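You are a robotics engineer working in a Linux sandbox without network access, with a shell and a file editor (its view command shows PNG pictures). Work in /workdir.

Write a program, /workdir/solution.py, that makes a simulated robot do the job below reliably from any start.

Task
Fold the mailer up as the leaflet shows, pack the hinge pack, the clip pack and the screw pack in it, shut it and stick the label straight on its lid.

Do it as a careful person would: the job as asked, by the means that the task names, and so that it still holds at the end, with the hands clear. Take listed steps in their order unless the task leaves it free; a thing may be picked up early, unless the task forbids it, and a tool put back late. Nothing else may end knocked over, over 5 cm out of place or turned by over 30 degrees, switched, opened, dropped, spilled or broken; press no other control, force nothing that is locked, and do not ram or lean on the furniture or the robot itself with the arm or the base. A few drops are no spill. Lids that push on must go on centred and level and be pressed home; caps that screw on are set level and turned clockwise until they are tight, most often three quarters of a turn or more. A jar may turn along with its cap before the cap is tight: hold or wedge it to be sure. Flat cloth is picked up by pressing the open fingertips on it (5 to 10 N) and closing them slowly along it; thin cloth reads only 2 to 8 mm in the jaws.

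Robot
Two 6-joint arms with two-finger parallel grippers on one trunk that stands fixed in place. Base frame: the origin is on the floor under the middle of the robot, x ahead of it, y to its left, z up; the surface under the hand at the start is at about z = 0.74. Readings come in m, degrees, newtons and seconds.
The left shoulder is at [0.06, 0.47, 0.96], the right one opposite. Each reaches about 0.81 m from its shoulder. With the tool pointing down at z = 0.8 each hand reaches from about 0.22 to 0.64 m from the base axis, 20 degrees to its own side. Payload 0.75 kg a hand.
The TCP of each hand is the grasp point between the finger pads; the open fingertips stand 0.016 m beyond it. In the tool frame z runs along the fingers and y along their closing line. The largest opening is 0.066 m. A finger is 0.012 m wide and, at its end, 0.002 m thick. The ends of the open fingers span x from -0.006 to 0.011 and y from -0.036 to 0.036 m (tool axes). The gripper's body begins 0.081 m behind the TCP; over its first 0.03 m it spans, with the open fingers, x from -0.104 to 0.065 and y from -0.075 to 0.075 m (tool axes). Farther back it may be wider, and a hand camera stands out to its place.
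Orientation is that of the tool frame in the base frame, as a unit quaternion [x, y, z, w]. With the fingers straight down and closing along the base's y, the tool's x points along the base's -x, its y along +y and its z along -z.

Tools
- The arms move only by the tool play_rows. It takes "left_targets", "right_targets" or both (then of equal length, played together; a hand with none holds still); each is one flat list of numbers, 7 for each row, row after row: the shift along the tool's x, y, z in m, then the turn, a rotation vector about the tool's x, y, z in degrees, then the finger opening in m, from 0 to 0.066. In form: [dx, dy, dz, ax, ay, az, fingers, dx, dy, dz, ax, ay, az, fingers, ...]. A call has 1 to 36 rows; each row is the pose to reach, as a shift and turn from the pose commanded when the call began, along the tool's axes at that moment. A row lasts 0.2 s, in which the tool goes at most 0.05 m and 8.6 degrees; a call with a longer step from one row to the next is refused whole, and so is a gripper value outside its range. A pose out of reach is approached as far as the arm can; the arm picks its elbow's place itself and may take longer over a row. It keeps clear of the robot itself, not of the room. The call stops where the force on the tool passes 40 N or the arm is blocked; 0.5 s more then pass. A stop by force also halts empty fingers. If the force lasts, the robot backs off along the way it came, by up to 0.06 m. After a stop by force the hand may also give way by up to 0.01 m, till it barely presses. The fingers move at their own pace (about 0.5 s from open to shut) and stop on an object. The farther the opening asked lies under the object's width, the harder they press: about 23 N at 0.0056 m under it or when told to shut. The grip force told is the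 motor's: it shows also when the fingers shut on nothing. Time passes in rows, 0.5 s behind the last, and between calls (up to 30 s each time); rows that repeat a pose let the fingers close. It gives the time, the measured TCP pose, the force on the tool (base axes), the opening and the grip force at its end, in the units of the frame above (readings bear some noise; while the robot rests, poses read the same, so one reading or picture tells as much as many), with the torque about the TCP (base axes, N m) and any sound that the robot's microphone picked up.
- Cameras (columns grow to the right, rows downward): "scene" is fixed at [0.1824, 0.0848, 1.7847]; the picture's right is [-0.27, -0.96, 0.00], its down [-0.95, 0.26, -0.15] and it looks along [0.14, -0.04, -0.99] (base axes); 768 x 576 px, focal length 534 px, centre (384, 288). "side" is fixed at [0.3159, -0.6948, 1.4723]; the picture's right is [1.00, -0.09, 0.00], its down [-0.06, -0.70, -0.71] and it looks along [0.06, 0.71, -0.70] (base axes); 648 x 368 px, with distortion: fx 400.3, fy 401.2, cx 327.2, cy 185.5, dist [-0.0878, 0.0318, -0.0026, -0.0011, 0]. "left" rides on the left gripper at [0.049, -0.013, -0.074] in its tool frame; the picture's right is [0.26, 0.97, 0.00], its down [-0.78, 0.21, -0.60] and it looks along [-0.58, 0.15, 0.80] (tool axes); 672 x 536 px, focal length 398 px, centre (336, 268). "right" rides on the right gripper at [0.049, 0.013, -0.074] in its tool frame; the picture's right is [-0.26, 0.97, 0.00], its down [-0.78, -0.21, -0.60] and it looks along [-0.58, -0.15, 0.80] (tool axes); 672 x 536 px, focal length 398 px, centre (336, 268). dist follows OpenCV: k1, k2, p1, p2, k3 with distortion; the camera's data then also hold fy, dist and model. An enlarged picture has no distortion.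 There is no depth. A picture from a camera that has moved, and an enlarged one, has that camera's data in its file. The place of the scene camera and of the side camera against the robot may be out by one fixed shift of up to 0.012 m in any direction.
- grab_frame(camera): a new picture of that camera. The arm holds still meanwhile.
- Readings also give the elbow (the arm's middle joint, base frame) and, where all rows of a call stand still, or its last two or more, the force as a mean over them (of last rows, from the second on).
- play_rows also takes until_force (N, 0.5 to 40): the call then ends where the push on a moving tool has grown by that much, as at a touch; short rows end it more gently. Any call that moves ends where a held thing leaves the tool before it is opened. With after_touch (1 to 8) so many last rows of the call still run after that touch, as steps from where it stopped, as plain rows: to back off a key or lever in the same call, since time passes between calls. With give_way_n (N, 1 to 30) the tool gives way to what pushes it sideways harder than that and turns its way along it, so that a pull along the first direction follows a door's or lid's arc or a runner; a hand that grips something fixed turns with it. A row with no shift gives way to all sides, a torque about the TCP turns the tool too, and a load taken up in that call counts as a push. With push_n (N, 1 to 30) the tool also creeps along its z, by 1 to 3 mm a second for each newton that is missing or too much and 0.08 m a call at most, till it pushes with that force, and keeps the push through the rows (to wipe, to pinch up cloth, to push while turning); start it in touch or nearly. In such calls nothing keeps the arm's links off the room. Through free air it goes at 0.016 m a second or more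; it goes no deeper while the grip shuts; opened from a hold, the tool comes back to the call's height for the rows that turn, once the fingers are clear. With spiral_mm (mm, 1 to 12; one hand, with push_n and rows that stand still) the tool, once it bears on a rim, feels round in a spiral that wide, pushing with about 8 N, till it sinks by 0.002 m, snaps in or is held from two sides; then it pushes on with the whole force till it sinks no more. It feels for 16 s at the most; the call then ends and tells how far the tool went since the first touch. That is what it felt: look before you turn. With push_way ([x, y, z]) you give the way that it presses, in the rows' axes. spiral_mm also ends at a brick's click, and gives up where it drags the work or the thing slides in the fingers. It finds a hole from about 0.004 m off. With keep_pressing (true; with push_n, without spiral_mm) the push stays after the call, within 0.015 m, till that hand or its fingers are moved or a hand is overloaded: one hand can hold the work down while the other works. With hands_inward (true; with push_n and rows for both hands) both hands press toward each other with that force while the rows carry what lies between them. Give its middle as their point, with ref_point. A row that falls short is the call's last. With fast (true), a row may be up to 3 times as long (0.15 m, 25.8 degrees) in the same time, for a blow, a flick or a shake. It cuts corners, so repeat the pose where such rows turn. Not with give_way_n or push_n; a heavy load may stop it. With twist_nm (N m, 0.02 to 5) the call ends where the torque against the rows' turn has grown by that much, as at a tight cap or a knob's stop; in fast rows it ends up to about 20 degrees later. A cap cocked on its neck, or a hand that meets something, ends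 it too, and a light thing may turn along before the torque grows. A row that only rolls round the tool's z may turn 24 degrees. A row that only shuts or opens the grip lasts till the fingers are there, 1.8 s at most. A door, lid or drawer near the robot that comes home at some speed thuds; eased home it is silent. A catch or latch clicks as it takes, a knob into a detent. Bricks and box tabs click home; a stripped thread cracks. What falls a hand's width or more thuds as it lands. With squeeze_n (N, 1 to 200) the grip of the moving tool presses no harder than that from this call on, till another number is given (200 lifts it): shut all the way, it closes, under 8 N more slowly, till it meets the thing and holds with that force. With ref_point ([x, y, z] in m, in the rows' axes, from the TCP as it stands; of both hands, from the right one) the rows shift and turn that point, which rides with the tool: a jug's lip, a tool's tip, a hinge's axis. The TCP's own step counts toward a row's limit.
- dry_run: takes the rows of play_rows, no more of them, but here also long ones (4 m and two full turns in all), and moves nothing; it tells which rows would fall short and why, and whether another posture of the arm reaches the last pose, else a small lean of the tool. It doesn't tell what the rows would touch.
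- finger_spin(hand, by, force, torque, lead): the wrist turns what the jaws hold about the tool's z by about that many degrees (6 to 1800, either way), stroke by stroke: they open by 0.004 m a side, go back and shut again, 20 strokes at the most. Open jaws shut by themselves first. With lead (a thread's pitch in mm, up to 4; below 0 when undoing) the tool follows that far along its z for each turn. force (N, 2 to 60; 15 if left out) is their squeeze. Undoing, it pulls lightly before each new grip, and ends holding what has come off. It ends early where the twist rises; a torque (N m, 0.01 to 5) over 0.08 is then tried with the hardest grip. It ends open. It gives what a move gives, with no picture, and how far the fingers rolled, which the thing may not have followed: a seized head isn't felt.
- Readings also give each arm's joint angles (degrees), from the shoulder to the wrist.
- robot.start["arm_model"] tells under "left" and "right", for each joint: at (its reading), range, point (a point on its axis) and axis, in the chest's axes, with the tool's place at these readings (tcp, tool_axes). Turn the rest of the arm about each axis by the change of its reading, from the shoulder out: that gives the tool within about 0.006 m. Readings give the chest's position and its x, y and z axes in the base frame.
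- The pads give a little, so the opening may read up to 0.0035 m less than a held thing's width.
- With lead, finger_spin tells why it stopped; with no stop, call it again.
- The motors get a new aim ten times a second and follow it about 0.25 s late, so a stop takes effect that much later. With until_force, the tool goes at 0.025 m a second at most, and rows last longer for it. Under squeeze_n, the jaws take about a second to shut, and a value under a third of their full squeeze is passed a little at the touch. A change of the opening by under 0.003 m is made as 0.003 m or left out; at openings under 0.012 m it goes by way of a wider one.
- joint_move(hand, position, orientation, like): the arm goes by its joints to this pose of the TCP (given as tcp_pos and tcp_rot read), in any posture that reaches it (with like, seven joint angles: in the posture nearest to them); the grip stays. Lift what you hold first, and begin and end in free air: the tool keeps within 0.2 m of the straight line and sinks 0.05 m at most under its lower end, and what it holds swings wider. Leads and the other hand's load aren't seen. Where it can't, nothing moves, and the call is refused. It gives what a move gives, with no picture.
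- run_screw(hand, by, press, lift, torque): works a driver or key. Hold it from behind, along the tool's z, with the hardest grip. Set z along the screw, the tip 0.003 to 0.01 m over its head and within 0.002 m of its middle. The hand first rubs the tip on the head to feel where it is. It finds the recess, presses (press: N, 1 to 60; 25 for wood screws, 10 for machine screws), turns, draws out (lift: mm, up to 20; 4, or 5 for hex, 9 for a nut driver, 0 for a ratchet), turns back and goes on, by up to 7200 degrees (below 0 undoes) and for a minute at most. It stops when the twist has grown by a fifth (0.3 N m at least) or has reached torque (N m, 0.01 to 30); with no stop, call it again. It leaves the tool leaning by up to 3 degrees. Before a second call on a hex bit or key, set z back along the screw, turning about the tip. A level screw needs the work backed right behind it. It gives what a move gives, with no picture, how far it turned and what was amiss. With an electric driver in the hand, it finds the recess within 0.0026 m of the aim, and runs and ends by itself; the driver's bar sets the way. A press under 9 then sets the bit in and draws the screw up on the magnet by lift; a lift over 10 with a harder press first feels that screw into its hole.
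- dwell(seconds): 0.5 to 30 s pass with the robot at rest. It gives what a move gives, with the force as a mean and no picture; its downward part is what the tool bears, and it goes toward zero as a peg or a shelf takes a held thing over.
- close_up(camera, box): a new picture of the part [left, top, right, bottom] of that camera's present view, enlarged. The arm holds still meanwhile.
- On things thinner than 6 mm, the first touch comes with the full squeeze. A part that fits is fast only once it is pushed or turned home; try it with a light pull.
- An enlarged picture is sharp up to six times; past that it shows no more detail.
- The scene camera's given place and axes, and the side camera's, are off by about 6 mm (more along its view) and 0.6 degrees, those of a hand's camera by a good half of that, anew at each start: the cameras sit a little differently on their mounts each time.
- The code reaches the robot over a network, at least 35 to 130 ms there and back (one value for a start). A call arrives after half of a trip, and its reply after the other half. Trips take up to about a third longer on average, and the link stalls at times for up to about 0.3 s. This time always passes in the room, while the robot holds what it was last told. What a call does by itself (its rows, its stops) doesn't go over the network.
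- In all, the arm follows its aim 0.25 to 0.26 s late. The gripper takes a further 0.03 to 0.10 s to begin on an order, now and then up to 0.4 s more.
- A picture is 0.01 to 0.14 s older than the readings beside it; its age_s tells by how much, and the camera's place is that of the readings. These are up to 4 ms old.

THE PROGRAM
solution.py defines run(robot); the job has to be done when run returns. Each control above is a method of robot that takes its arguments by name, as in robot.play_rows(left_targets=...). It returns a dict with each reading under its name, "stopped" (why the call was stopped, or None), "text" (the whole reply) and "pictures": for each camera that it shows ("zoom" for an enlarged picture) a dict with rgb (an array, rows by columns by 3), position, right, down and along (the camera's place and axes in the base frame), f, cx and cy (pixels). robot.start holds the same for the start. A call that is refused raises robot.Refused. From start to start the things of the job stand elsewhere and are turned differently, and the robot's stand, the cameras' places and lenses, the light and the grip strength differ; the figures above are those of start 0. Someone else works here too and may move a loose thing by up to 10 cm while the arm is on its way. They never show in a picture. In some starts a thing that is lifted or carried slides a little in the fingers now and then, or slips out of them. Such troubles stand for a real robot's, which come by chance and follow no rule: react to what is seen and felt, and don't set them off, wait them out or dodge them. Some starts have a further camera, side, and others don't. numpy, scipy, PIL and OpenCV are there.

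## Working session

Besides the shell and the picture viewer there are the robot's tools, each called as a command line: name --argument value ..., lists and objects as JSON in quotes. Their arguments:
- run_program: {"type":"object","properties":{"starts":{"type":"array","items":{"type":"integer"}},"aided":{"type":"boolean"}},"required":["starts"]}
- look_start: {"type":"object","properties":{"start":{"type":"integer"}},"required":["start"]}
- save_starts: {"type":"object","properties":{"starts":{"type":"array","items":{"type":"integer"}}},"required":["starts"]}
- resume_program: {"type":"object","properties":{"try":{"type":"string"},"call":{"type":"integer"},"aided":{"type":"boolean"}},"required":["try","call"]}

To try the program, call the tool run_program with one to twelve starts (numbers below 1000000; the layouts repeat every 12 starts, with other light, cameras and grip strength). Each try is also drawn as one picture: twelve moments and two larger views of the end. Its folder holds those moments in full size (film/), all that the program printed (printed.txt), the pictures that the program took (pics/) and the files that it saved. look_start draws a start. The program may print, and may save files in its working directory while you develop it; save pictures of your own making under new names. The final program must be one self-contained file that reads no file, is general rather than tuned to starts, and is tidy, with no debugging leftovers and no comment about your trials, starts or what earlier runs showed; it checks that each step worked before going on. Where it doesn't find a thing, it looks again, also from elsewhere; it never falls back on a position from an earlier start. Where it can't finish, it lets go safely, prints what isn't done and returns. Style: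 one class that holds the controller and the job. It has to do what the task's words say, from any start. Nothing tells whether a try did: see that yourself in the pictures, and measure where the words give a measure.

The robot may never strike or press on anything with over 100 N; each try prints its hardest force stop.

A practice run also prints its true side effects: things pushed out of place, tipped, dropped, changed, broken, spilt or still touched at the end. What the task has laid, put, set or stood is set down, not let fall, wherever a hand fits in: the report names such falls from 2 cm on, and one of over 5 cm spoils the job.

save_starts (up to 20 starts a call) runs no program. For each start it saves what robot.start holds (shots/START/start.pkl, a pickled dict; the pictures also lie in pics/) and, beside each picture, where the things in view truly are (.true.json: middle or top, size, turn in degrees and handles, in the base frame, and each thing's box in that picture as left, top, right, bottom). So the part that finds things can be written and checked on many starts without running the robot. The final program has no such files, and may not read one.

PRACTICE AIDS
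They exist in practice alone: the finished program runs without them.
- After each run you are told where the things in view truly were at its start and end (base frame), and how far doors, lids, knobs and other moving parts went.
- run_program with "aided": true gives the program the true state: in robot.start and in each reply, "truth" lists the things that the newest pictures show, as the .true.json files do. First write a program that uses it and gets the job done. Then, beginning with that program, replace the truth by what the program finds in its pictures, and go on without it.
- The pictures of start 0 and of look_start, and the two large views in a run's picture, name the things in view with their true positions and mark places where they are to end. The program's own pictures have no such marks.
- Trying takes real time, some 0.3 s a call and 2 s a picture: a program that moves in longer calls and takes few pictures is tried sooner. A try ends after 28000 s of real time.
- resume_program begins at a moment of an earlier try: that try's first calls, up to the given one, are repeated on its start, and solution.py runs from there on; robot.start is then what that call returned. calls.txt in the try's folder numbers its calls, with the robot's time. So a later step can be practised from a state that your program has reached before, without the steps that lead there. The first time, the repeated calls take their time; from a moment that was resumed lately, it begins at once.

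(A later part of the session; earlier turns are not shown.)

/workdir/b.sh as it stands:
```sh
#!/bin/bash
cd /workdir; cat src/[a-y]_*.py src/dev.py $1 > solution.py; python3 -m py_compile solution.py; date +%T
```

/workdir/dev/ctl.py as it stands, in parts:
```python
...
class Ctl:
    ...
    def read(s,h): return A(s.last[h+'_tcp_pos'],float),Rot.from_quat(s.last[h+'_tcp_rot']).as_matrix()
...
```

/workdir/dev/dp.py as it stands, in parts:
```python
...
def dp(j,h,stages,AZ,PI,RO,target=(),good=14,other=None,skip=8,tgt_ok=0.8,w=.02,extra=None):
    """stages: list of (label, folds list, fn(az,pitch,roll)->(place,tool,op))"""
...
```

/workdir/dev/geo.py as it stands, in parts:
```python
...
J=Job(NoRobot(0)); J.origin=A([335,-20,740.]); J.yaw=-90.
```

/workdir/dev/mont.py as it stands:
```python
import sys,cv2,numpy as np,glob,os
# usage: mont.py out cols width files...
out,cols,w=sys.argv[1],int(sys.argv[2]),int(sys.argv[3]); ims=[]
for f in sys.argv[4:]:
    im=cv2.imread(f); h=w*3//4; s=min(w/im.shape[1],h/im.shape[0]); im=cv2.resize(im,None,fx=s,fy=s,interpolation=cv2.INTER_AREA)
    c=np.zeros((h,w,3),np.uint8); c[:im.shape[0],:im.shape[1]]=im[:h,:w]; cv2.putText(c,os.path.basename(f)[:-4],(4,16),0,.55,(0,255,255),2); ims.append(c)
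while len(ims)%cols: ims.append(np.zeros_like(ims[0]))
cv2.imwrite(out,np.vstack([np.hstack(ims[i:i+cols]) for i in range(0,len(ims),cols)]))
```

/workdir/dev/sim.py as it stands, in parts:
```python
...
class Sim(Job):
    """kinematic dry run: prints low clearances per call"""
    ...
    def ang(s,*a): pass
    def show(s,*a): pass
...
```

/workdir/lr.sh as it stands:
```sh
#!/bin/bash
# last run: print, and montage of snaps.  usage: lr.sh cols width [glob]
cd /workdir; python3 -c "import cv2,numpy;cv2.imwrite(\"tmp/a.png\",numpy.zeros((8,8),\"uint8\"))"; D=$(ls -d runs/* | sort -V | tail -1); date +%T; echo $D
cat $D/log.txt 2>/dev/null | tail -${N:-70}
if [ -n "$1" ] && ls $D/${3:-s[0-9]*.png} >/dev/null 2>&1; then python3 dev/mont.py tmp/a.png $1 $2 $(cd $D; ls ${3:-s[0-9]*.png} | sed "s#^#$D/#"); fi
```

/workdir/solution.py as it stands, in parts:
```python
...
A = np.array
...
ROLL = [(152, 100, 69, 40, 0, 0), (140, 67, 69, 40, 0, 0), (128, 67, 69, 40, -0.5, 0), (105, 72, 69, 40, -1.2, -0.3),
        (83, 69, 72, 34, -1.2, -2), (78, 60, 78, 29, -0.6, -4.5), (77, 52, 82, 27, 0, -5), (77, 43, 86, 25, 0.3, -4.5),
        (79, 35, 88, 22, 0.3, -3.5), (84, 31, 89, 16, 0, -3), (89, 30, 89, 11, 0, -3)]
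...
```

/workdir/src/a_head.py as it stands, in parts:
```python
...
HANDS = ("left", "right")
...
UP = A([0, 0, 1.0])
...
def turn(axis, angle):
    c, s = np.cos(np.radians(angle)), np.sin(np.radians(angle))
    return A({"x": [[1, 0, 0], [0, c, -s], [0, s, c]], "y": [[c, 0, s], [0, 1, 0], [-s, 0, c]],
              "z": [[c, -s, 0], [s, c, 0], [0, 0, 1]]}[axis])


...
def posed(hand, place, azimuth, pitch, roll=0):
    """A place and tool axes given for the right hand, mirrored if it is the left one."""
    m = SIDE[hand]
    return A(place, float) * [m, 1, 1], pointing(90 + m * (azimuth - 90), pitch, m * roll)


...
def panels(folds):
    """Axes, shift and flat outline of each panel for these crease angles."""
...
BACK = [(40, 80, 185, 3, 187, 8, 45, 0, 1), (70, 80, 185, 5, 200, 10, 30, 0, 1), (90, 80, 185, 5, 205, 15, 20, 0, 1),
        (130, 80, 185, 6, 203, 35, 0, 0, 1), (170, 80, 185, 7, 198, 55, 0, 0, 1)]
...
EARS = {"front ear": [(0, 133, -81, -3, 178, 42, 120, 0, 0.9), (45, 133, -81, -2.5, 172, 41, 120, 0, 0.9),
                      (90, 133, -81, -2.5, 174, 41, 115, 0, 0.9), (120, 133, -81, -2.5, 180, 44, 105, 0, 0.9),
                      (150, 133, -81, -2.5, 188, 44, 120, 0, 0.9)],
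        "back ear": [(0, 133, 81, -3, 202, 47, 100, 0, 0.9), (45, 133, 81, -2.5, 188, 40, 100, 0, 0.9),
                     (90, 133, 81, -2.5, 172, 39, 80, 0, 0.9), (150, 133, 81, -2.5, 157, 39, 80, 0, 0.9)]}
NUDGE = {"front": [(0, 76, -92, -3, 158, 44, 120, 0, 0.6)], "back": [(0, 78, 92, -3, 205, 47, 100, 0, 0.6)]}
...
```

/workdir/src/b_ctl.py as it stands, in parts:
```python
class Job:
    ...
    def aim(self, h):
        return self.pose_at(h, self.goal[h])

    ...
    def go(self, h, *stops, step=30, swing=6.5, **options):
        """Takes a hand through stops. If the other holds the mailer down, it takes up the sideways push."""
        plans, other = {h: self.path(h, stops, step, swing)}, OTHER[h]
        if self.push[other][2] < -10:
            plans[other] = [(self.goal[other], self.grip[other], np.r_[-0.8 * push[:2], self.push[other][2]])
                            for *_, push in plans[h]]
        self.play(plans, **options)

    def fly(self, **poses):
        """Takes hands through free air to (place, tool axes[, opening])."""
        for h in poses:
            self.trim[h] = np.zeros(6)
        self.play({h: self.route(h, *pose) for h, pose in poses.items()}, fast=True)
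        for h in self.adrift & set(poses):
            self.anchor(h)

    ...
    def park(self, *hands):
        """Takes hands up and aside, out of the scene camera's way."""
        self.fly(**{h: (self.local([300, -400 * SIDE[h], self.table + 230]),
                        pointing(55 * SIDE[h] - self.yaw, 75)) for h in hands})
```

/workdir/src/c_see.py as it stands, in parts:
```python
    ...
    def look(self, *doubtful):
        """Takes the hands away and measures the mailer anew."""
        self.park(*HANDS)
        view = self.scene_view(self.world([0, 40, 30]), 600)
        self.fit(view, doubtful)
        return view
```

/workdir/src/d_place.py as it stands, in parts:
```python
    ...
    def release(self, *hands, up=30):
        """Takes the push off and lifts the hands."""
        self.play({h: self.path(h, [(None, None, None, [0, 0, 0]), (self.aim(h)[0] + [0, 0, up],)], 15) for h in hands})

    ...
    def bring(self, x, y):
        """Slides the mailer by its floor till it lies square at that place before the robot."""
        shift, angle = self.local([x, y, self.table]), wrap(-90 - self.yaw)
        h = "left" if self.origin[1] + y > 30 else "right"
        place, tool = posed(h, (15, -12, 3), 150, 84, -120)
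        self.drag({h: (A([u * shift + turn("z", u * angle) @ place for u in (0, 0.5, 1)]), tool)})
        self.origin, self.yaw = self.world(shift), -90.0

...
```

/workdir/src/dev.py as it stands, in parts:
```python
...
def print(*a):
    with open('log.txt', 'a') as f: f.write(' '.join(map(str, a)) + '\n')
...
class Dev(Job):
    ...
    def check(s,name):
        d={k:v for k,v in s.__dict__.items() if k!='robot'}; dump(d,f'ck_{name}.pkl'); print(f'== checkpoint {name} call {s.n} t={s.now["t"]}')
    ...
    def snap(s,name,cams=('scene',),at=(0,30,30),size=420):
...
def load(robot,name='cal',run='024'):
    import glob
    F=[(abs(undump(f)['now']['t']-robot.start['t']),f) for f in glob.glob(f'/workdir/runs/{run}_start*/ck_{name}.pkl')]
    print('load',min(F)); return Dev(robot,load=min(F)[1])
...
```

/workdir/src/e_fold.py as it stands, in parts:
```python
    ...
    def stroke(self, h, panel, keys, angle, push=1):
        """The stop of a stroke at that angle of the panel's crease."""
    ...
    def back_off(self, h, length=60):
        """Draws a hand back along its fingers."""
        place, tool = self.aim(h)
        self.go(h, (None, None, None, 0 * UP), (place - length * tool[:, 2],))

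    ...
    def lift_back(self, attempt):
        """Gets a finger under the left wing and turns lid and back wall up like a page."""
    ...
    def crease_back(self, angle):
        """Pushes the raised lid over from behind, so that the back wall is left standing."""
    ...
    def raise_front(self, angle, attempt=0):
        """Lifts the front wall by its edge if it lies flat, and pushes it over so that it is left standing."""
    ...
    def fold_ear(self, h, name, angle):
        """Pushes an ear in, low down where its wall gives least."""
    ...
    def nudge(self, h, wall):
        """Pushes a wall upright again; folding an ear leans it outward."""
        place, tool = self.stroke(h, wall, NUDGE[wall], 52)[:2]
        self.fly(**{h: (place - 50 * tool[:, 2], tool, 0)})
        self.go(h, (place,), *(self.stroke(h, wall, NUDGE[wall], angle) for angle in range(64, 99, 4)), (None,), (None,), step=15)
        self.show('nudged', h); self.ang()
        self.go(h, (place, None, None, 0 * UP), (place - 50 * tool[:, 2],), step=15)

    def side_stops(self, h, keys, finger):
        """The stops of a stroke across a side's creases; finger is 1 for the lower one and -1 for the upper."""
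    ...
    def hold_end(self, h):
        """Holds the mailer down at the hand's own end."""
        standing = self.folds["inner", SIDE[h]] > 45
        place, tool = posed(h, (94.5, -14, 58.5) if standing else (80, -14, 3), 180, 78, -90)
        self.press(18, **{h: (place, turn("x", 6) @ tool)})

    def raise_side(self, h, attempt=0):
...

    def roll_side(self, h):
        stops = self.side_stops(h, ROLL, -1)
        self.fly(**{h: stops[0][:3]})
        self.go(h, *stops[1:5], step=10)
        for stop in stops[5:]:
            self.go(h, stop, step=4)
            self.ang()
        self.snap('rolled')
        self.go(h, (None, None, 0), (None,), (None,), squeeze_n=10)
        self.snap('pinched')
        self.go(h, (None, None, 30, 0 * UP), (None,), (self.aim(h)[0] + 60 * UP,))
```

```bash
cd /workdir && ls runs/050_start4 runs/051_start4 | head -80; cat runs/050_start4/log.txt | tail -60; ls tmp | head -100
```

```text
runs/050_start4:
calls.txt
ck_ears.pkl
ck_front.pkl
ck_left.pkl
ck_raised.pkl
film
film.png
g01_front.pkl
g04_ears.pkl
g10_side.pkl
log.txt
pics
printed.txt
s01_front.png
s02_front_ear_scene.png
s03_back_ear_scene.png
s04_ears.png
s05_cranked_scene.png
s06_raised_scene.png
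s07_rest_scene.png
s08_rolled_scene.png
s09_pinched_scene.png
s10_side.png
solution.py

runs/051_start4:
calls.txt
film
film.png
log.txt
pics
printed.txt
solution.py
load (0.0999999999999659, '/workdir/runs/044_start4/ck_brought.pkl')
crank 6.5 -0.4 1.2 [ 0.06 -2.58 -0.73] False
  ## cranked box [-6.  3.  1.] 0 tilt 0  bw=78 fw=17 lid=1 Rbe=-1 Rfe=1
  more 2.3 0.4
held t=378.6 l p=[23.6  6.8 42.4] err=[0.8 0.6 1.9] rot=[ 0.4  0.  -0.4] op=65.9
  ##  box [-6.  3.  1.] 0 tilt 0  bw=78 fw=139 Lfe=-10 lid=1 Rbe=-1 Rfe=-10
  ## front box [-6.  2.  1.] 0 tilt 0  Lfe=-1 Llidwing=13 Rfe=-1
     fit 0.99 [380.5 -13.5] -90.5 front=72 back=78 tuck=5 wingL=18(13) wingR=5(0) topR=-3(0)
== checkpoint front call 284 t=388.2
  more -2.8 -0.4
  more -3.2 -0.8
  more -3.1 -1.2
  more -1.9 -1.4
held t=418.9 l p=[-64.8 -39.7  26.4] err=[1.3 0.9 0.6] rot=[ 0.4 -0.3 -0.6] op=0.0
  ##  box [-5.  1.  1.] 0 tilt 0  fw=73 Lbe=-1 Lfe=148 Rbe=-1 Rfe=-1
  ## front ear box [-5.  1.  1.] 0 tilt 0  bw=78 fw=73 Rbe=-1 Rfe=-1
held t=440.7 l p=[-66.9  39.5  22.6] err=[-0.9  1.3 -1.7] rot=[-0.2 -0.1  0.5] op=0.0
  ##  box [-5.  1.  1.] 0 tilt 0  bw=71 Lbe=152 Lfe=87 Llidwing=13 Rbe=-1 Rfe=-1
  ## back ear box [-5.  1.  1.] 0 tilt 0  bw=71 fw=73 Llidwing=13 Rbe=-1 Rfe=-1
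  ## ears box [-5.  4.  1.] 0 tilt 0  Llidwing=13 Rbe=-1 Rfe=-1
     fit 0.99 [378. -14.] -90.5 front=67 back=70 frontEL=90 frontER=10(-1) backEL=101 backER=-2(-1) wingL=17(13) wingR=3(0) outerL=5 outerR=4(0) topR=-3(0) innerL=-3(-0)
== checkpoint ears call 316 t=450.6
   323 t=462.0 l p=[-187.8   -8.4   11.1] e=[ 1.2 -0.4  0.6] F=[0. 0. 0.] op=66 | r p=[ 80.7 -11.8   1.1] e=[ 0.7  0.2 -1.9] F=[ -0.  -0. -18.] op=0
   324 t=462.8 l p=[-189.1   -9.     9.5] e=[-0.1 -1.  -1.1] F=[0. 0. 0.] op=66 | r p=[ 80.7 -11.8   1.1] e=[ 0.7  0.2 -1.9] F=[ -0.  -0. -18.] op=0
   325 t=463.6 l p=[-190.7   -8.6    9.9] e=[-1.7 -0.6 -0.7] F=[0. 0. 0.] op=66 | r p=[ 80.7 -11.8   1.1] e=[ 0.7  0.2 -1.9] F=[ -0.  -0. -18.] op=0
   326 t=464.3 l p=[-188.3   -7.9   10.9] e=[0.8 0.1 0.3] F=[0. 0. 0.] op=66 | r p=[ 80.7 -11.8   1.1] e=[ 0.7  0.2 -1.9] F=[ -0.  -0. -18.] op=0
   327 t=465.7 l p=[-186.6   -7.7    4.6] e=[1.4 0.3 0. ] F=[ 0.  0. -4.] op=66 | r p=[ 80.7 -11.8   1.1] e=[ 0.7  0.2 -1.9] F=[ -0.  -0. -18.] op=0
   328 t=467.1 l p=[-179.3   -9.9    4.6] e=[ 0.7 -1.9 -0. ] F=[ 3.   0.  -1.5] op=66 | r p=[ 80.7 -11.9   1. ] e=[ 0.7  0.1 -2. ] F=[ -2.4  -0.  -18. ] op=0
   329 t=468.0 l p=[-179.3   -9.9    4.5] e=[ 0.7 -1.9 -0.1] F=[ 3.  0. -5.] op=66 | r p=[ 80.7 -11.9   1. ] e=[ 0.7  0.1 -2. ] F=[ -2.4  -0.  -18. ] op=0
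   330 t=469.2 l p=[-179.1   -9.6    4.5] e=[ 0.9 -1.6 -0.1] F=[4. 0. 0.] op=66 | r p=[ 80.6 -11.8   1. ] e=[ 0.6  0.2 -2. ] F=[ -3.2  -0.  -18. ] op=0
   331 t=473.6 l p=[-160.9   -9.4   47.3] e=[ 0.9 -1.4  1. ] F=[ 2.4  0.  -0.8] op=66 | r p=[ 80.8 -11.8   1. ] e=[ 0.8  0.2 -2. ] F=[ -1.9  -0.  -18. ] op=0
crank 4.0 0.0 0.9 [ 0.87 -1.38  0.97] False
   332 t=474.8 l p=[-188.    -6.6   47.1] e=[1.  1.4 0.8] F=[0. 0. 0.] op=66 | r p=[ 80.8 -11.8   1.1] e=[ 0.8  0.2 -1.9] F=[ -0.  -0. -18.] op=0
  ## cranked box [-5.  4.  1.] 0 tilt 0  fw=73 Lfe=87 Liw=12 Rbe=-1 Rfe=-1
   334 t=476.2 l p=[-182.8  -17.1   13.4] e=[0.7 0.4 0.7] F=[0. 0. 0.] op=66 | r p=[ 80.8 -11.8   1.1] e=[ 0.8  0.2 -1.9] F=[ -0.  -0. -18.] op=0
   335 t=482.6 l p=[-37.2 -19.8  60.7] e=[ 3.  -2.2  2.3] F=[ 0.3  0.  -1.7] op=36 | r p=[ 81.8 -11.5   1.1] e=[ 1.8  0.5 -1.9] F=[ -0.2  -0.  -18. ] op=0
  ## raised box [-3.  6.  1.] 0 tilt 0  fw=73 Lbe=110 Lfe=110 Liw=45 Low=95 Lwt=56 Rbe=-1 Rfe=-1
   338 t=490.7 l p=[-106.1  -16.7  124.3] e=[1.2 1.  0.6] F=[0. 0. 0.] op=36 | r p=[ 81.9 -11.4   1.1] e=[ 1.9  0.6 -1.9] F=[ -0.  -0. -18.] op=0
  ## rest box [-3.  6.  1.] 0 tilt 0  fw=73 Lfe=87 Liw=24 Llidwing=13 Lwt=30 Rbe=-1 Rfe=-1
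== checkpoint raised call 339 t=490.7
   341 t=494.9 l p=[-92.4 -18.8  64.9] e=[-0.9 -2.5 -2.3] F=[ 0.9  0.  -0.8] op=43 | r p=[ 81.8 -11.5   1.1] e=[ 1.8  0.5 -1.9] F=[ -0.7  -0.  -18. ] op=0
   342 t=496.5 l p=[-82.6 -18.8  50.9] e=[ 0.6 -2.5  0.2] F=[ 0.8  0.  -1.4] op=40 | r p=[ 81.8 -11.4   1.1] e=[ 1.8  0.6 -1.9] F=[ -0.6  -0.  -18. ] op=0
  ##  box [-3.  6.  1.] 0 tilt 0  fw=74 Lbe=107 Lfe=106 Liw=41 Low=94 Lwt=52 Rbe=-1 Rfe=-1
   344 t=497.9 l p=[-78.6 -17.8  41.4] e=[ 5.2 -1.4  4.8] F=[ 0.5  0.  -1.5] op=36 | r p=[ 81.8 -11.4   1.1] e=[ 1.8  0.6 -1.9] F=[ -0.4  -0.  -18. ] op=0
  ##  box [-3.  6.  1.] 0 tilt 0  fw=74 Lbe=108 Lfe=109 Liw=63 Low=96 Lwt=51 Rbe=-1 Rfe=-1
   346 t=499.1 l p=[-82.9 -17.5  39.1] e=[ 4.7 -0.7  9. ] F=[ 0.5  0.  -1. ] op=26 | r p=[ 82.  -11.3   1. ] e=[ 2.   0.7 -2. ] F=[ -0.4  -0.  -18. ] op=0
  ##  box [-3.  6.  1.] 0 tilt 0  fw=73 Lbe=100 Lfe=100 Liw=93 Low=93 Lwt=42 Rbe=-1 Rfe=-1
   348 t=500.1 l p=[-84.4 -17.2  39.9] e=[ 7.1 -0.3 11.5] F=[ 0.8  0.  -0.5] op=22 | r p=[ 82.  -11.3   1. ] e=[ 2.   0.7 -2. ] F=[ -0.6  -0.  -18. ] op=0
  ##  box [-3.  6.  1.] 0 tilt 0  fw=73 Lbe=98 Lfe=98 Liw=103 Low=92 Lwt=38 Rbe=-1 Rfe=-1
   350 t=501.2 l p=[-84.9 -17.5  40.6] e=[10.6 -0.5 12.7] F=[1. 0. 0.] op=21 | r p=[ 82.  -11.3   1. ] e=[ 2.   0.7 -2. ] F=[ -0.8  -0.  -18. ] op=0
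  ##  box [-3.  6.  1.] 0 tilt 0  fw=73 Lbe=96 Lfe=96 Liw=106 Low=92 Lwt=36 Rbe=-1 Rfe=-1
  ## rolled box [-3.  6.  1.] 0 tilt 0  fw=73 Lbe=96 Lfe=96 Liw=106 Low=92 Lwt=36 Rbe=-1 Rfe=-1
   353 t=502.6 l p=[-84.8 -17.4  40.8] e=[10.7 -0.4 12.9] F=[1. 0. 0.] op=22 | r p=[ 82.  -11.3   1. ] e=[ 2.   0.7 -2. ] F=[ -0.8  -0.  -18. ] op=0
  ## pinched box [-3.  6.  1.] 0 tilt 0  fw=73 Lbe=96 Lfe=96 Liw=105 Low=92 Lwt=36 Rbe=-1 Rfe=-1
   355 t=504.1 l p=[-92.4 -22.   87.2] e=[ 3.1 -5.  -0.7] F=[0. 0. 0.] op=30 | r p=[ 82.  -11.4   1.1] e=[ 2.   0.6 -1.9] F=[ -0.  -0. -18.] op=0
  ## side box [-6.  6.  1.] 0 tilt 0  Liw=58 Llidwing=13 Lwt=31 Rbe=-1 Rfe=-1
     fit 0.986 [378.5 -16. ] -90.8 front=68 back=70 tuck=4 frontEL=72 frontER=11(-1) backEL=101 backER=-2(-1) wingL=15(13) wingR=4(0) outerL=52 outerR=3(0) topL=84(31) topR=-3(0) innerL=90(58)
== checkpoint left call 359 t=509.3
a.png
cal.pkl
cal.py
cal2.py
calsets.pkl
f_blank.png
f_left00.png
f_left01.png
f_left02.png
f_left03.png
f_left04.png
f_left05.png
f_left06.png
f_left07.png
f_left08.png
f_left09.png
f_left10.png
f_left11.png
f_left12.png
f_left13.png
f_left14.png
f_left15.png
f_left16.png
f_left17.png
f_left18.png
f_left19.png
f_left20.png
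f_left21.png
f_right00.png
f_right01.png
f_right02.png
f_right03.png
f_right04.png
f_right05.png
f_right06.png
f_right07.png
f_right08.png
f_right09.png
f_right10.png
f_right11.png
f_right12.png
f_right13.png
f_right14.png
f_right15.png
f_right16.png
f_right17.png
f_right18.png
f_right19.png
f_right20.png
f_right21.png
fing.py
leaf.png
o1
o2
p1.py
rect.py
s1.py
s2.py
s3.py
s4.py
scenes0.png
scenes1.png
scenes2.png
space.py
stiff.py
```

View /workdir/start0/pics/000_side.png

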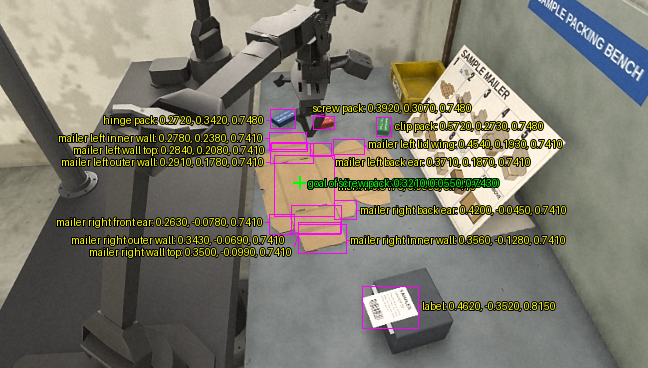

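```bash
cd /workdir && cat runs/052_start4/log.txt; cat runs/051_start4/log.txt | tail -30; cat dev/off.py
```

```text
load (0.10000000000002274, '/workdir/runs/050_start4/ck_front.pkl')
  ## 140 at once box [-6.  2.  1.] 0 tilt 0  bw=78 fw=140 Lfe=-9 lid=1 Rbe=-1 Rfe=-9
  ## held 7 box [-5.  2.  1.] 0 tilt 0  bw=78 fw=141 Lfe=-14 lid=1 Rbe=-1 Rfe=-14
 t=413.1 l p=[18.   7.6 41.4] err=[-4.9  2.2  0.1] rot=[ 0.2  0.9 -0.2] op=65.9
  ## rest box [-5.  2.  1.] 0 tilt 0  bw=78 fw=84 Lfe=-1 lid=1 Rbe=-1 Rfe=-1
  ## rest box [-5.  2.  1.] 0 tilt 0  bw=78 fw=84 Lfe=-1 lid=1 Rbe=-1 Rfe=-1
  more -1.9 -0.3
  more -2.6 -0.8
  more -2.8 -1.3
  more -2.8 -1.7
  more -2.9 -2.2
  ## 140 at once box [-5.  2.  1.] 0 tilt 0  bw=78 fw=142 Lfe=-17 lid=1 Rbe=-1 Rfe=-17
  ## held 28 box [-5.  2.  1.] 0 tilt 0  bw=78 fw=142 Lfe=-17 lid=1 Rbe=-1 Rfe=-17
 t=456.4 l p=[18.   9.  41.8] err=[-4.8  3.6  0.5] rot=[0.3 0.6 0.4] op=65.5
  ## rest box [-5.  2.  1.] 0 tilt 0  bw=78 fw=85 Lfe=-6 lid=1 Rbe=-1 Rfe=-6
  ## rest box [-5.  2.  1.] 0 tilt 0  bw=78 fw=85 Lfe=-6 lid=1 Rbe=-1 Rfe=-6
  ## 146 at once box [-5.  2.  1.] 0 tilt 0  bw=78 fw=144 Lfe=-19 lid=1 Rbe=-1 Rfe=-19
  ## held 7 box [-5.  2.  1.] 0 tilt 0  bw=78 fw=146 Lfe=-28 lid=1 Rbe=-1 Rfe=-28
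 t=473.9 l p=[18.4 10.7 39.8] err=[-4.3  2.9  1. ] rot=[0.2 0.6 0.1] op=65.9
  ## rest box [-5.  2.  1.] 0 tilt 0  bw=78 fw=87 Lfe=-12 lid=1 Rbe=-1 Rfe=-12
  ## rest box [-5.  2.  1.] 0 tilt 0  bw=78 fw=87 Lfe=-12 lid=1 Rbe=-1 Rfe=-12
  ## 151 at once box [-4.  2.  1.] 0 tilt 0  bw=78 fw=147 Lfe=-27 lid=1 Rbe=-1 Rfe=-27
  ## held 7 box [-4.  2.  1.] 0 tilt 0  bw=78 fw=151 Lfe=-44 lid=1 Rbe=-1 Rfe=-44
 t=491.3 l p=[18.  13.5 36.7] err=[-4.7  3.9  0.1] rot=[0.  0.8 0.2] op=65.7
  ## rest box [-4.  2.  1.] 0 tilt 0  bw=78 fw=90 Lfe=-22 lid=1 Rbe=-1 Rfe=-22
  ## rest box [-4.  2.  1.] 0 tilt 0  bw=78 fw=90 Lfe=-22 lid=1 Rbe=-1 Rfe=-22
Traceback (most recent call last):
  File "solution.py", line 1057, in run
    try: main(robot)
         ~~~~^^^^^^^
  File "solution.py", line 1093, in main
    s.swing(h, [s.stroke(h,'front',FRONT, a, np.clip((a - start) / 50, 0, 1)) for a in np.linspace(start, end, 14)])
    ~~~~~~~^^^^^^^^^^^^^^^^^^^^^^^^^^^^^^^^^^^^^^^^^^^^^^^^^^^^^^^^^^^^^^^^^^^^^^^^^^^^^^^^^^^^^^^^^^^^^^^^^^^^^^^^^
  File "solution.py", line 833, in swing
    self.go(h, *stops, step=10)
    ~~~~~~~^^^^^^^^^^^^^^^^^^^^
  File "solution.py", line 432, in go
    plans, other = {h: self.path(h, stops, step, swing)}, OTHER[h]
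                       ~~~~~~~~~^^^^^^^^^^^^^^^^^^^^^^^
  File "solution.py", line 388, in path
    raise Trouble(f"the {h} hand cannot reach {np.round(self.world(place))}")
<run_path>.Trouble: the left hand cannot reach [391. -36. 774.]

load (0.0, '/workdir/runs/050_start4/ck_raised.pkl')
   341 t=494.7 l p=[-98.8 -18.6  61.9] e=[ 0.4 -2.1 -1.9] F=[ 1.2  0.  -2. ] op=34 | r p=[ 81.6 -11.3   1.2] e=[ 1.6  0.7 -1.8] F=[ -1.  -0. -18.] op=0
   342 t=495.9 l p=[-91.6 -18.8  56. ] e=[ 0.6 -2.1 -1. ] F=[ 0.6  0.  -4.5] op=29 | r p=[ 81.7 -11.3   1.2] e=[ 1.7  0.7 -1.8] F=[ -0.5  -0.  -18. ] op=0
  ##  box [-3.  6.  1.] 0 tilt 0  fw=74 Lbe=104 Lfe=103 Liw=41 Low=93 Lwt=56 Rbe=-1 Rfe=-1
   344 t=496.9 l p=[-87.5 -19.   54.5] e=[ 2.9 -2.2  4.4] F=[ 0.  0. -5.] op=26 | r p=[ 81.8 -11.2   1.2] e=[ 1.8  0.8 -1.8] F=[ -0.  -0. -18.] op=0
  ##  box [-3.  6.  1.] 0 tilt 0  fw=74 Lbe=111 Lfe=112 Liw=48 Low=96 Lwt=56 Rbe=-1 Rfe=-1
   346 t=498.2 l p=[-83.8 -17.3  50.9] e=[ 5.6 -0.4  8.8] F=[-0.3  0.  -4.5] op=26 | r p=[ 81.8 -11.2   1.1] e=[ 1.8  0.8 -1.9] F=[  0.2  -0.  -18. ] op=0
  ##  box [-3.  6.  1.] 0 tilt 0  fw=74 Lbe=108 Lfe=109 Liw=65 Low=96 Lwt=51 Rbe=-1 Rfe=-1
STOP 348 stopped in row 2 (left hand): the held thing left the tool; the commanded pose is now the measured one
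   348 t=500.0 l p=[-85.6 -16.4  47.3] e=[0. 0. 0.] F=[0. 0. 0.] op=19 | r p=[ 81.7 -11.3   1.5] e=[0. 0. 0.] F=[0. 0. 0.] op=0
Traceback (most recent call last):
  File "solution.py", line 1057, in run
    try: main(robot)
         ~~~~^^^^^^^
  File "solution.py", line 1088, in main
    j.roll_side('left'); j.trace=0
    ~~~~~~~~~~~^^^^^^^^
  File "solution.py", line 985, in roll_side
    self.go(h, stop, step=4)
    ~~~~~~~^^^^^^^^^^^^^^^^^
  File "solution.py", line 436, in go
    self.play(plans, **options)
    ~~~~~~~~~^^^^^^^^^^^^^^^^^^
  File "solution.py", line 1030, in play
    try: super().play(plans,*a,**k)
         ~~~~~~~~~~~~^^^^^^^^^^^^^^
  File "solution.py", line 428, in play
    raise Trouble(reply["stopped"] or "a hand fell short of its way")
<run_path>.Trouble: stopped in row 2 (left hand): the held thing left the tool; the commanded pose is now the measured one

# offline helper: exec the sources
import glob,sys,os,builtins
src=''.join(open(f).read() for f in sorted(glob.glob('/workdir/src/[a-y]_*.py')))+open('/workdir/src/dev.py').read()
exec(compile(src,'solution','exec'),globals())
print=builtins.print
class NoRobot:
    def __init__(s,n): s.start=pickle.load(open(f'/workdir/shots/{n%12}/start.pkl','rb'))
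```

```bash
cd /workdir && cat > tmp/s3.py <<'E'
exec(open('/workdir/dev/dp.py').read())
h='left'; m=-1
J.origin=A([380,-15,740.])
base={'front':80,'back':80,('wing',-1):14,('front ear',-1):88,('back ear',-1):88}
pl,t=posed('right',(80,-14,3),180,78,-90); other=(pl,turn('x',6)@t,0)
for name,pts in (('front',((76,-100),(50,-100))),('back',((85,100),(80,185)))):
 for x,y in pts:
  def mk(a):
    F={**base,name:a}
    def fn(az,pt,ro):
        p,t=posed(h,(x,y,-3),az,pt,ro); ax,sh,_=panels(F)[name]
        return ax@p+sh,t,0
    return (a,[F],fn)
  AZ=range(90,181,10) if name=='front' else range(190,260,10); PI=range(15,80,10); RO=[-30,0,30,60,90,120,150]
  print(name,x,y)
  dp(J,h,[mk(a) for a in (62,98)],AZ,PI,RO,target=(name,'lid') if name=='back' else (name,),good=13,skip=8,other=other,w=1)
E
time python3 tmp/s3.py
```

```text
front 76 -100
cost 9.0
   62 (90, 75, 0) 4.3 [ 66.  33.  95. -19.  46.  78.] {'front': (0.3, 'f-9'), 'frontEL': (11.2, 'f+15'), 'hand': (18.1, 'rail')}
   98 (90, 75, 0) 0.0 [ 62.  34.  92. -18.  48.  74.] {'front': (1.0, 'f-9'), 'frontEL': (12.8, 'f+9'), 'hand': (17.7, 'rail')}
front 50 -100
cost 19.2
   62 (120, 75, 0) 10.4 [ 65.  34.  95. -13.  40.  44.] {'front': (-0.5, 'f+9'), 'hand': (16.9, 'd405')}
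   98 (120, 75, 0) 3.5 [ 62.  35.  91. -12.  42.  39.] {'front': (0.4, 'f+9'), 'hand': (11.3, 'rail')}
back 85 100
cost 83.6
   62 (210, 35, 90) 56.3 [ 27.  60.  60.  58.  75. -27.] {'back': (-1.2, 'f-9'), 'lid': (0.7, 'f-9'), 'tuck': (17.0, 'rail'), 'backEL': (-1.2, 'f-12'), 'wingL': (-0.9, 'f-15'), 'packs': (18.4, 'rail')}
   98 (220, 35, 90) 19.4 [ 29.  61.  58.  54.  82. -30.] {'back': (2.1, 'f-9'), 'lid': (4.4, 'f-9'), 'backEL': (3.0, 'f-9'), 'wingL': (3.3, 'f-9')}
back 80 185
cost 62.9
   62 (200, 25, 120) 26.5 [24. 57. 59. 68. 77.  8.] {'lid': (0.1, 'f-9'), 'tuck': (11.8, 'f-21'), 'wingL': (-1.4, 'f+12')}
   98 (220, 25, 120) 9.2 [28. 54. 61. 62. 90.  3.] {'lid': (4.0, 'f+9'), 'tuck': (15.8, 'f-15'), 'wingL': (3.4, 'f+9')}
real	0m28.545s
user	0m28.587s
sys	0m0.064s
```

```bash
cd /workdir && python3 - <<'E'
import re
p='src/a_head.py'; s=open(p).read()
s=re.sub(r'NUDGE = .*\n','NUDGE = {"back": BACK, "front": [(0, 76, -100, -3, 90, 75, 0, 0, 0.6)]}\n',s)
open(p,'w').write(s)
p='src/e_fold.py'; s=open(p).read()
s=s.replace('''        place, tool = self.stroke(h, wall, NUDGE[wall], 52)[:2]
        self.fly(**{h: (place - 50 * tool[:, 2], tool, 0)})
        self.go(h, (place,), *(self.stroke(h, wall, NUDGE[wall], angle) for angle in range(64, 99, 4)), (None,), (None,), step=15)
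        self.show('nudged', h); self.ang()
        self.go(h, (place, None, None, 0 * UP), (place - 50 * tool[:, 2],), step=15)
''','''        stops = [self.stroke(h, wall, NUDGE[wall], angle, 0.5) for angle in range(62, 101, 4)]
        place, tool = stops[0][:2]
        self.fly(**{h: (place - 60 * tool[:, 2], tool, 0)})
        self.go(h, *stops, (None,), (None,), step=15)
        self.show('nudged', h); self.ang()
        self.go(h, *[(*stop[:3], 0 * UP) for stop in stops[-3::-2]], step=15)
        self.back_off(h)
''')
open(p,'w').write(s)
E
cat > tmp/s2.py <<'E'
exec(open('/workdir/dev/sim.py').read())
s=Sim(380,{'back':80,'front':80,('wing',-1):13,('front ear',-1):88,('back ear',-1):88})
s.hold_end('right')
s.nudge('left','back'); s.nudge('left','front')
s.release('right'); s.park(*HANDS)
E
python3 tmp/s2.py
cat > dev/e22.py <<'E'
def main(robot):
    j=load(robot); s=j
    j.lift_back(0); j.look('back',('wing',-1))
    j.bring(380,-15); j.look(); j.check('brought')
    j.raise_front(144); j.look('front'); j.check('front')
    j.crease_back(144); j.look('back'); j.check('walls')
    j.hold_end('right')
    for n in EARS: j.fold_ear('left',n,146)
    j.check('ears')
    j.nudge('left','back'); j.ang('after'); j.nudge('left','front'); j.ang('after'); j.check('nudged')
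    j.raise_side('left'); j.ang('rest'); j.check('raised')
    j.trace=1; j.roll_side('left'); j.trace=0
    j.release('right',up=80); j.folds.update({(k,-1):90 for k in('outer','top','inner')})
    j.look(); j.check('left')
E
./b.sh dev/e22.py
```

```text
go<nudge:1036<<module>:4 l:wingL=-1.5(f-21,9/15) l:lid=0.3(f+18,10/15) [  27.   45.   83.   76.   77. -111.] [  49.   36.  100.    6.   31. -136.]
go<nudge:1038<<module>:4 l:wingL=-1.5(f+30,3/8) l:lid=0.3(f+18,3/8) [ 22.  57.  67.  84.  81. -92.] [  49.   36.  100.    6.   31. -136.]
go<nudge:1036<<module>:4 l:front=3.0(f-15,13/15) [ 62.  34.  92. -18.  48.  74.] [  49.   36.  100.    6.   31. -136.]
go<nudge:1038<<module>:4 l:front=4.3(f+15,1/4) [ 65.  33.  95. -19.  47.  78.] [  49.   36.  100.    6.   31. -136.]
go<back_off:974<nudge:1039 l:front=6.5(f-15,1/3) [ 67.  26.  95. -17.  54.  76.] [  49.   36.  100.    6.   31. -136.]
08:49:36
```

resume_program --try "024_start4" --call 157 --aided true

```text
start 4: the program ran to its end; ended at 491 s after 168 calls; force stops 0; side effects: pk mailer is still touched; pk mailer left side is still touched; pk mailer left inner is still touched; picture: runs/053_start4/film.png
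truly, at the start (base frame, m): mailer middle [0.445, 0.052, 0.741], turned 132.0 degrees; hinge pack middle [0.326, 0.297, 0.748], turned 48.0 degrees; mailer inside top [0.442, 0.049, 0.743], turned 132.0 degrees; clip pack middle [0.466, 0.257, 0.748], turned -32.0 degrees; screw pack middle [0.52, 0.369, 0.748], turned -151.0 degrees; label middle [0.499, -0.4, 0.815], turned -89.0 degrees; mailer right inner wall middle [0.32, 0.191, 0.741], turned to 0.0 degrees (shut 90.0, open 0.0); mailer right wall top middle [0.34, 0.169, 0.741], turned to 0.0 degrees (shut 90.0, open 0.0); mailer lid middle [0.324, -0.056, 0.741], turned to -0.0 degrees (shut 90.0, open 0.0); mailer right outer wall middle [0.361, 0.146, 0.741], turned to -0.0 degrees (shut 90.0, open 0.0); mailer back wall middle [0.384, -0.002, 0.741], turned to -0.0 degrees (shut 90.0, open 0.0); mailer right front ear middle [0.425, 0.194, 0.741], turned to -0.0 degrees (shut 90.0, open 0.0); mailer left lid wing middle [0.395, -0.136, 0.741], turned to 0.0 degrees (shut 90.0, open 0.0); mailer tuck flap middle [0.268, -0.107, 0.741], turned to -0.0 degrees (shut 90.0, open 0.0); mailer left back ear middle [0.464, -0.09, 0.741], turned to 0.0 degrees (shut 90.0, open 0.0); mailer right lid wing middle [0.252, 0.023, 0.741], turned to 0.0 degrees (shut 90.0, open 0.0)
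truly, at the end (base frame, m): mailer middle [0.386, -0.013, 0.741], turned -91.0 degrees; hinge pack middle [0.326, 0.297, 0.748], turned 48.0 degrees; mailer inside top [0.39, -0.013, 0.743], turned -91.0 degrees; clip pack middle [0.466, 0.257, 0.748], turned -32.0 degrees; screw pack middle [0.52, 0.369, 0.748], turned -151.0 degrees; label middle [0.499, -0.4, 0.815], turned -89.0 degrees; mailer left front ear middle [0.354, 0.083, 0.771], turned to 89.2 degrees (shut 90.0, open 0.0); mailer left wall top middle [0.388, 0.083, 0.798], turned to 73.3 degrees (shut 90.0, open 0.0); mailer left inner wall middle [0.388, 0.073, 0.772], turned to 93.1 degrees (shut 90.0, open 0.0); mailer left outer wall middle [0.388, 0.085, 0.769], turned to 88.9 degrees (shut 90.0, open 0.0); mailer right outer wall middle [0.384, -0.139, 0.742], turned to 0.1 degrees (shut 90.0, open 0.0); mailer right front ear middle [0.326, -0.131, 0.767], turned to -1.0 degrees (shut 90.0, open 0.0); mailer left back ear middle [0.423, 0.081, 0.771], turned to 89.3 degrees (shut 90.0, open 0.0); mailer right wall top middle [0.383, -0.17, 0.742], turned to -0.0 degrees (shut 90.0, open 0.0); mailer right back ear middle [0.442, -0.133, 0.767], turned to -1.2 degrees (shut 90.0, open 0.0); mailer front wall middle [0.328, -0.012, 0.768], turned to 81.2 degrees (shut 90.0, open 0.0)
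truly, parts that move: mailer right inner wall turns from 90 (shut) to 0 (open) degrees: 0 at the start, 0 to 0.1 on the way, 0 at the end; mailer right wall top turns from 90 (shut) to 0 (open) degrees: 0 at the start, -0.2 to 0 on the way, -0 at the end; mailer lid turns from 90 (shut) to 0 (open) degrees: -0 at the start, -0 to 12.7 on the way, 1.4 at the end; mailer right outer wall turns from 90 (shut) to 0 (open) degrees: -0 at the start, -0 to 0.1 on the way, 0.1 at the end; mailer back wall turns from 90 (shut) to 0 (open) degrees: -0 at the start, -0 to 90.9 on the way, 81.6 at the end; mailer right front ear turns from 90 (shut) to 0 (open) degrees: -0 at the start, -14 to -0 on the way, -1 at the end; mailer left lid wing turns from 90 (shut) to 0 (open) degrees: 0 at the start, 0 to 29.2 on the way, 11.3 at the end; mailer tuck flap turns from 90 (shut) to 0 (open) degrees: -0 at the start, -0 to 0.1 on the way, 0.1 at the end
```

```bash
cd /workdir && N=100 ./lr.sh 4 480
```

```text
08:56:37
runs/053_start4
load (0.4000000000000057, '/workdir/runs/024_start4/ck_cal.pkl')
crank 4.5 -0.7 1.1 [-0.97  0.22 -0.42] False
held t=240.3 l p=[-97.9   8.9 131.6] err=[-1.3 -1.1 -0.6] rot=[ 0.3  0.4 -0.3] op=65.9
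  ##  box [-5.  3.  1.] 1 tilt 0  bw=91 Llidwing=20 lid=7
  ## back_wingL box [-4.  2.  1.] 1 tilt 0  
     fit 0.989 [343.4 -11.3] -92.2 back=48 wingL=13
  ## look box [-5.  2.  1.] 1 tilt 0  
     fit 0.989 [383.4 -19.1] -90.9 front=2 back=46 wingL=13
== checkpoint brought call 206 t=264.1
crank 6.5 -0.5 0.3 [0.04 0.18 2.31] False
  ## cranked box [-4.  3.  1.] 1 tilt 0  bw=45 fw=19
  more 3.0 0.6
  more 2.5 1.1
  more 2.0 1.5
  more 1.8 1.8
held t=313.3 l p=[22.3  7.8 41.8] err=[-0.4  0.7  2.1] rot=[0.2 0.  0. ] op=65.9
  ##  box [-4.  3.  1.] 1 tilt 0  bw=45 fw=141 Lfe=-14 Rfe=-14
  ## front box [-5.  3.  1.] 1 tilt 0  Lfe=-1 Rfe=-1
     fit 0.99 [386.  -17.1] -91.6 front=85 back=45 wingL=13
== checkpoint front call 243 t=321.6
  more 3.7 0.8
held t=357.6 l p=[-80.9 -56.9  76. ] err=[-0.9 -2.1  1.4] rot=[ 0.6  0.3 -0.4] op=0.0
  ##  box [-6. -2.  2.] 2 tilt 0  Lfe=-1 Llidwing=11 lid=12 Rbe=-7 Rfe=-1
  ## back box [-5.  3.  1.] 1 tilt 0  Lfe=-1 Llidwing=11 Rfe=-1
     fit 0.984 [383.9 -16.1] -91.1 front=85 back=81 wingL=13(11)
== checkpoint walls call 263 t=368.2
  more -4.0 -0.5
  more -4.1 -1.0
  more -4.2 -1.5
held t=398.4 l p=[-64.2 -29.7  32.5] err=[2.4 2.3 2.2] rot=[ 0.1 -0.6 -0.3] op=0.0
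  ##  box [-4.  2.  1.] 1 tilt 0  fw=74 Lbe=-1 Lfe=139 Rbe=-1 Rfe=-1
  more 1.7 1.3
held t=422.8 l p=[-66.9  37.2  32.2] err=[-0.3  3.   0.2] rot=[-0.3 -0.2  0.9] op=0.0
  ##  box [-4.  2.  1.] 1 tilt 0  bw=70 Lbe=141 Lfe=81 Llidwing=11 Rbe=-1 Rfe=-1
== checkpoint ears call 287 t=426.8
nudged t=433.9 l p=[-82.8  35.7 131.7] err=[-2.8  3.6  1. ] rot=[0.5 0.3 0.1] op=0.0
  ##  box [-4.  1.  1.] 1 tilt 0  fw=74 Llidwing=11 lid=10 Rbe=-1 Rfe=-1
  ## after box [-4.  1.  1.] 1 tilt 0  bw=82 fw=74 Llidwing=11 lid=1 Rbe=-1 Rfe=-1
nudged t=447.6 l p=[-74.3 -60.2  45.9] err=[ 1.7 -8.1 -1.7] rot=[-0.2  0.4 -0.8] op=0.0
  ##  box [-4.  1.  1.] 1 tilt 0  bw=82 fw=93 Lbe=84 Lfe=81 Rbe=-1 Rfe=-1
  ## after box [-4.  1.  1.] 1 tilt 0  bw=82 fw=84 Lfe=81 lid=1 Rbe=-1 Rfe=-1
== checkpoint nudged call 299 t=450.2
crank 4.0 -0.3 1.5 [-0.47 -2.8  -0.29] False
  ## cranked box [-4.  1.  1.] 1 tilt 0  fw=84 Lfe=81 Liw=10 Lwt=1 Rbe=-1 Rfe=-1
  ## raised box [-3.  2.  1.] 0 tilt 0  fw=82 Lbe=90 Lfe=90 Liw=46 Low=90 Lwt=64 Rbe=-1 Rfe=-1
  ## rest box [-3.  2.  1.] 0 tilt 0  fw=82 Lfe=81 Liw=25 Llidwing=11 Lwt=35 Rbe=-1 Rfe=-1
== checkpoint raised call 314 t=480.5
   316 t=484.5 l p=[-98.8 -19.3  62.4] e=[ 0.4 -2.8 -1.3] F=[ 1.2  0.  -2. ] op=34 | r p=[ 82.3 -16.3   1.3] e=[ 2.3 -2.3 -1.7] F=[ -1.  -0. -18.] op=0
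   317 t=485.8 l p=[-93.3 -19.7  55.2] e=[-1.1 -3.  -1.8] F=[ 0.6  0.  -4.5] op=29 | r p=[ 82.3 -16.3   1.3] e=[ 2.3 -2.3 -1.7] F=[ -0.5  -0.  -18. ] op=0
  ##  box [-3.  2.  1.] 0 tilt 0  fw=81 Lbe=89 Lfe=89 Liw=37 Low=86 Lwt=66 Rbe=-1 Rfe=-1
   319 t=486.8 l p=[-90.9 -19.3  49.6] e=[-0.5 -2.5 -0.6] F=[ 0.  0. -5.] op=26 | r p=[ 82.3 -16.3   1.3] e=[ 2.3 -2.3 -1.7] F=[ -0.  -0. -18.] op=0
  ##  box [-3.  2.  1.] 0 tilt 0  fw=81 Lbe=91 Lfe=90 Liw=47 Low=88 Lwt=77 Rbe=-1 Rfe=-1
   321 t=488.0 l p=[-88.7 -19.5  41.9] e=[ 0.8 -2.6 -0.3] F=[-0.3  0.  -4.5] op=27 | r p=[ 82.4 -16.4   1.3] e=[ 2.4 -2.4 -1.7] F=[  0.2  -0.  -18. ] op=0
  ##  box [-3.  2.  1.] 0 tilt 0  fw=81 Lbe=89 Lfe=89 Liw=63 Low=88 Lwt=76 Rbe=-1 Rfe=-1
   323 t=489.1 l p=[-87.6 -19.5  35.3] e=[ 2.4 -2.5  0.7] F=[-0.3  0.  -3.5] op=22 | r p=[ 82.4 -16.4   1.3] e=[ 2.4 -2.4 -1.7] F=[  0.2  -0.  -18. ] op=0
  ##  box [-3.  2.  1.] 0 tilt 0  fw=81 Lbe=89 Lfe=89 Liw=78 Low=88 Lwt=75 Rbe=-1 Rfe=-1
STOP 325 stopped in row 2 (left hand): the held thing left the tool; the commanded pose is now the measured one
   325 t=490.7 l p=[-90.1 -19.5  32.2] e=[0. 0. 0.] F=[0. 0. 0.] op=16 | r p=[ 82.5 -16.3   1.7] e=[0. 0. 0.] F=[0. 0. 0.] op=0
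Traceback (most recent call last):
  File "solution.py", line 1145, in run
    try: main(robot)
         ~~~~^^^^^^^
  File "solution.py", line 1187, in main
    j.trace=1; j.roll_side('left'); j.trace=0
               ~~~~~~~~~~~^^^^^^^^
  File "solution.py", line 1073, in roll_side
    self.go(h, stop, step=4)
    ~~~~~~~^^^^^^^^^^^^^^^^^
  File "solution.py", line 488, in go
    self.play(plans, **options)
    ~~~~~~~~~^^^^^^^^^^^^^^^^^^
  File "solution.py", line 1118, in play
    try: super().play(plans,*a,**k)
         ~~~~~~~~~~~~^^^^^^^^^^^^^^
  File "solution.py", line 480, in play
    raise Trouble(reply["stopped"] or "a hand fell short of its way")
<run_path>.Trouble: stopped in row 2 (left hand): the held thing left the tool; the commanded pose is now the measured one
```

```bash
cd /workdir && python3 - <<'E'
p='src/e_fold.py'; s=open(p).read()
a=s.index('    def roll_side')
s=s[:a]+'''    def squeeze(self, h, *stops, **options):
        """Goes through stops with card between the fingers, which the robot may take for a thing that slips."""
        for stop in stops:
            try:
                self.go(h, stop, **options)
            except Trouble as trouble:
                if "held thing" not in str(trouble):
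                    raise
            self.ang()

    def roll_side(self, h):
        stops = self.side_stops(h, ROLL, -1)
        self.fly(**{h: stops[0][:3]})
        self.go(h, *stops[1:8], step=7)
        self.squeeze(h, *stops[8:], step=4)
        self.snap('rolled')
        self.squeeze(h, (None, None, 0), (None,), (None,), squeeze_n=10)
        self.snap('pinched')
        self.go(h, (None, None, 30, 0 * UP), (None,), (self.aim(h)[0] + 60 * UP,))
'''
open(p,'w').write(s)
E
cat > dev/e23.py <<'E'
def main(robot):
    j=load(robot,'raised','053'); s=j
    j.trace=1; j.roll_side('left'); j.trace=0
    j.release('right',up=80); j.folds.update({(k,-1):90 for k in('outer','top','inner')})
    j.look(); j.check('left')
E
./b.sh dev/e23.py
```

```text
08:57:13
```

resume_program --try "053_start4" --call 314 --aided true

```text
start 4: the program ran to its end; ended at 502 s after 23 calls; force stops 0; side effects: none; picture: runs/054_start4/film.png
truly, at the start (base frame, m): mailer middle [0.445, 0.052, 0.741], turned 132.0 degrees; hinge pack middle [0.326, 0.297, 0.748], turned 48.0 degrees; mailer inside top [0.442, 0.049, 0.743], turned 132.0 degrees; clip pack middle [0.466, 0.257, 0.748], turned -32.0 degrees; screw pack middle [0.52, 0.369, 0.748], turned -151.0 degrees; label middle [0.499, -0.4, 0.815], turned -89.0 degrees; mailer right inner wall middle [0.32, 0.191, 0.741], turned to 0.0 degrees (shut 90.0, open 0.0); mailer right wall top middle [0.34, 0.169, 0.741], turned to 0.0 degrees (shut 90.0, open 0.0); mailer lid middle [0.324, -0.056, 0.741], turned to -0.0 degrees (shut 90.0, open 0.0); mailer right outer wall middle [0.361, 0.146, 0.741], turned to -0.0 degrees (shut 90.0, open 0.0); mailer back wall middle [0.384, -0.002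, 0.741], turned to -0.0 degrees (shut 90.0, open 0.0); mailer right front ear middle [0.425, 0.194, 0.741], turned to -0.0 degrees (shut 90.0, open 0.0); mailer left lid wing middle [0.395, -0.136, 0.741], turned to 0.0 degrees (shut 90.0, open 0.0); mailer tuck flap middle [0.268, -0.107, 0.741], turned to -0.0 degrees (shut 90.0, open 0.0); mailer left back ear middle [0.464, -0.09, 0.741], turned to 0.0 degrees (shut 90.0, open 0.0); mailer right lid wing middle [0.252, 0.023, 0.741], turned to 0.0 degrees (shut 90.0, open 0.0)
truly, at the end (base frame, m): mailer middle [0.389, -0.01, 0.741], turned -92.0 degrees; hinge pack middle [0.326, 0.297, 0.748], turned 48.0 degrees; mailer inside top [0.393, -0.01, 0.743], turned -92.0 degrees; clip pack middle [0.466, 0.257, 0.748], turned -32.0 degrees; screw pack middle [0.52, 0.369, 0.748], turned -151.0 degrees; label middle [0.499, -0.4, 0.815], turned -89.0 degrees; label feeder middle [0.539, -0.399, 0.777], turned -89.0 degrees; mailer right inner wall middle [0.381, -0.197, 0.743], turned to 0.0 degrees (shut 90.0, open 0.0); mailer right lid wing middle [0.454, -0.12, 0.849], turned to 0.1 degrees (shut 90.0, open 0.0); mailer right wall top middle [0.383, -0.167, 0.742], turned to 0.1 degrees (shut 90.0, open 0.0); mailer right front ear middle [0.326, -0.126, 0.767], turned to -0.9 degrees (shut 90.0, open 0.0); mailer left wall top middle [0.395, 0.122, 0.788], turned to 39.7 degrees (shut 90.0, open 0.0); mailer right outer wall middle [0.384, -0.136, 0.742], turned to 0.7 degrees (shut 90.0, open 0.0); mailer left inner wall middle [0.394, 0.098, 0.804], turned to 62.0 degrees (shut 90.0, open 0.0); mailer right back ear middle [0.443, -0.131, 0.767], turned to -1.2 degrees (shut 90.0, open 0.0); mailer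 left lid wing middle [0.459, 0.094, 0.849], turned to 11.3 degrees (shut 90.0, open 0.0)
truly, parts that move: mailer right inner wall turns from 90 (shut) to 0 (open) degrees: 0 at the start, 0 to 0.1 on the way, 0 at the end; mailer right wall top turns from 90 (shut) to 0 (open) degrees: 0 at the start, -0.2 to 0.1 on the way, 0.1 at the end; mailer lid turns from 90 (shut) to 0 (open) degrees: -0 at the start, -0 to 12.7 on the way, 1.4 at the end; mailer right outer wall turns from 90 (shut) to 0 (open) degrees: -0 at the start, -0 to 0.7 on the way, 0.7 at the end; mailer back wall turns from 90 (shut) to 0 (open) degrees: -0 at the start, -0 to 90.9 on the way, 81.6 at the end; mailer right front ear turns from 90 (shut) to 0 (open) degrees: -0 at the start, -14 to -0 on the way, -0.9 at the end; mailer left lid wing turns from 90 (shut) to 0 (open) degrees: 0 at the start, 0 to 29.2 on the way, 11.3 at the end; mailer tuck flap turns from 90 (shut) to 0 (open) degrees: -0 at the start, -0 to 0.1 on the way, 0.1 at the end
```

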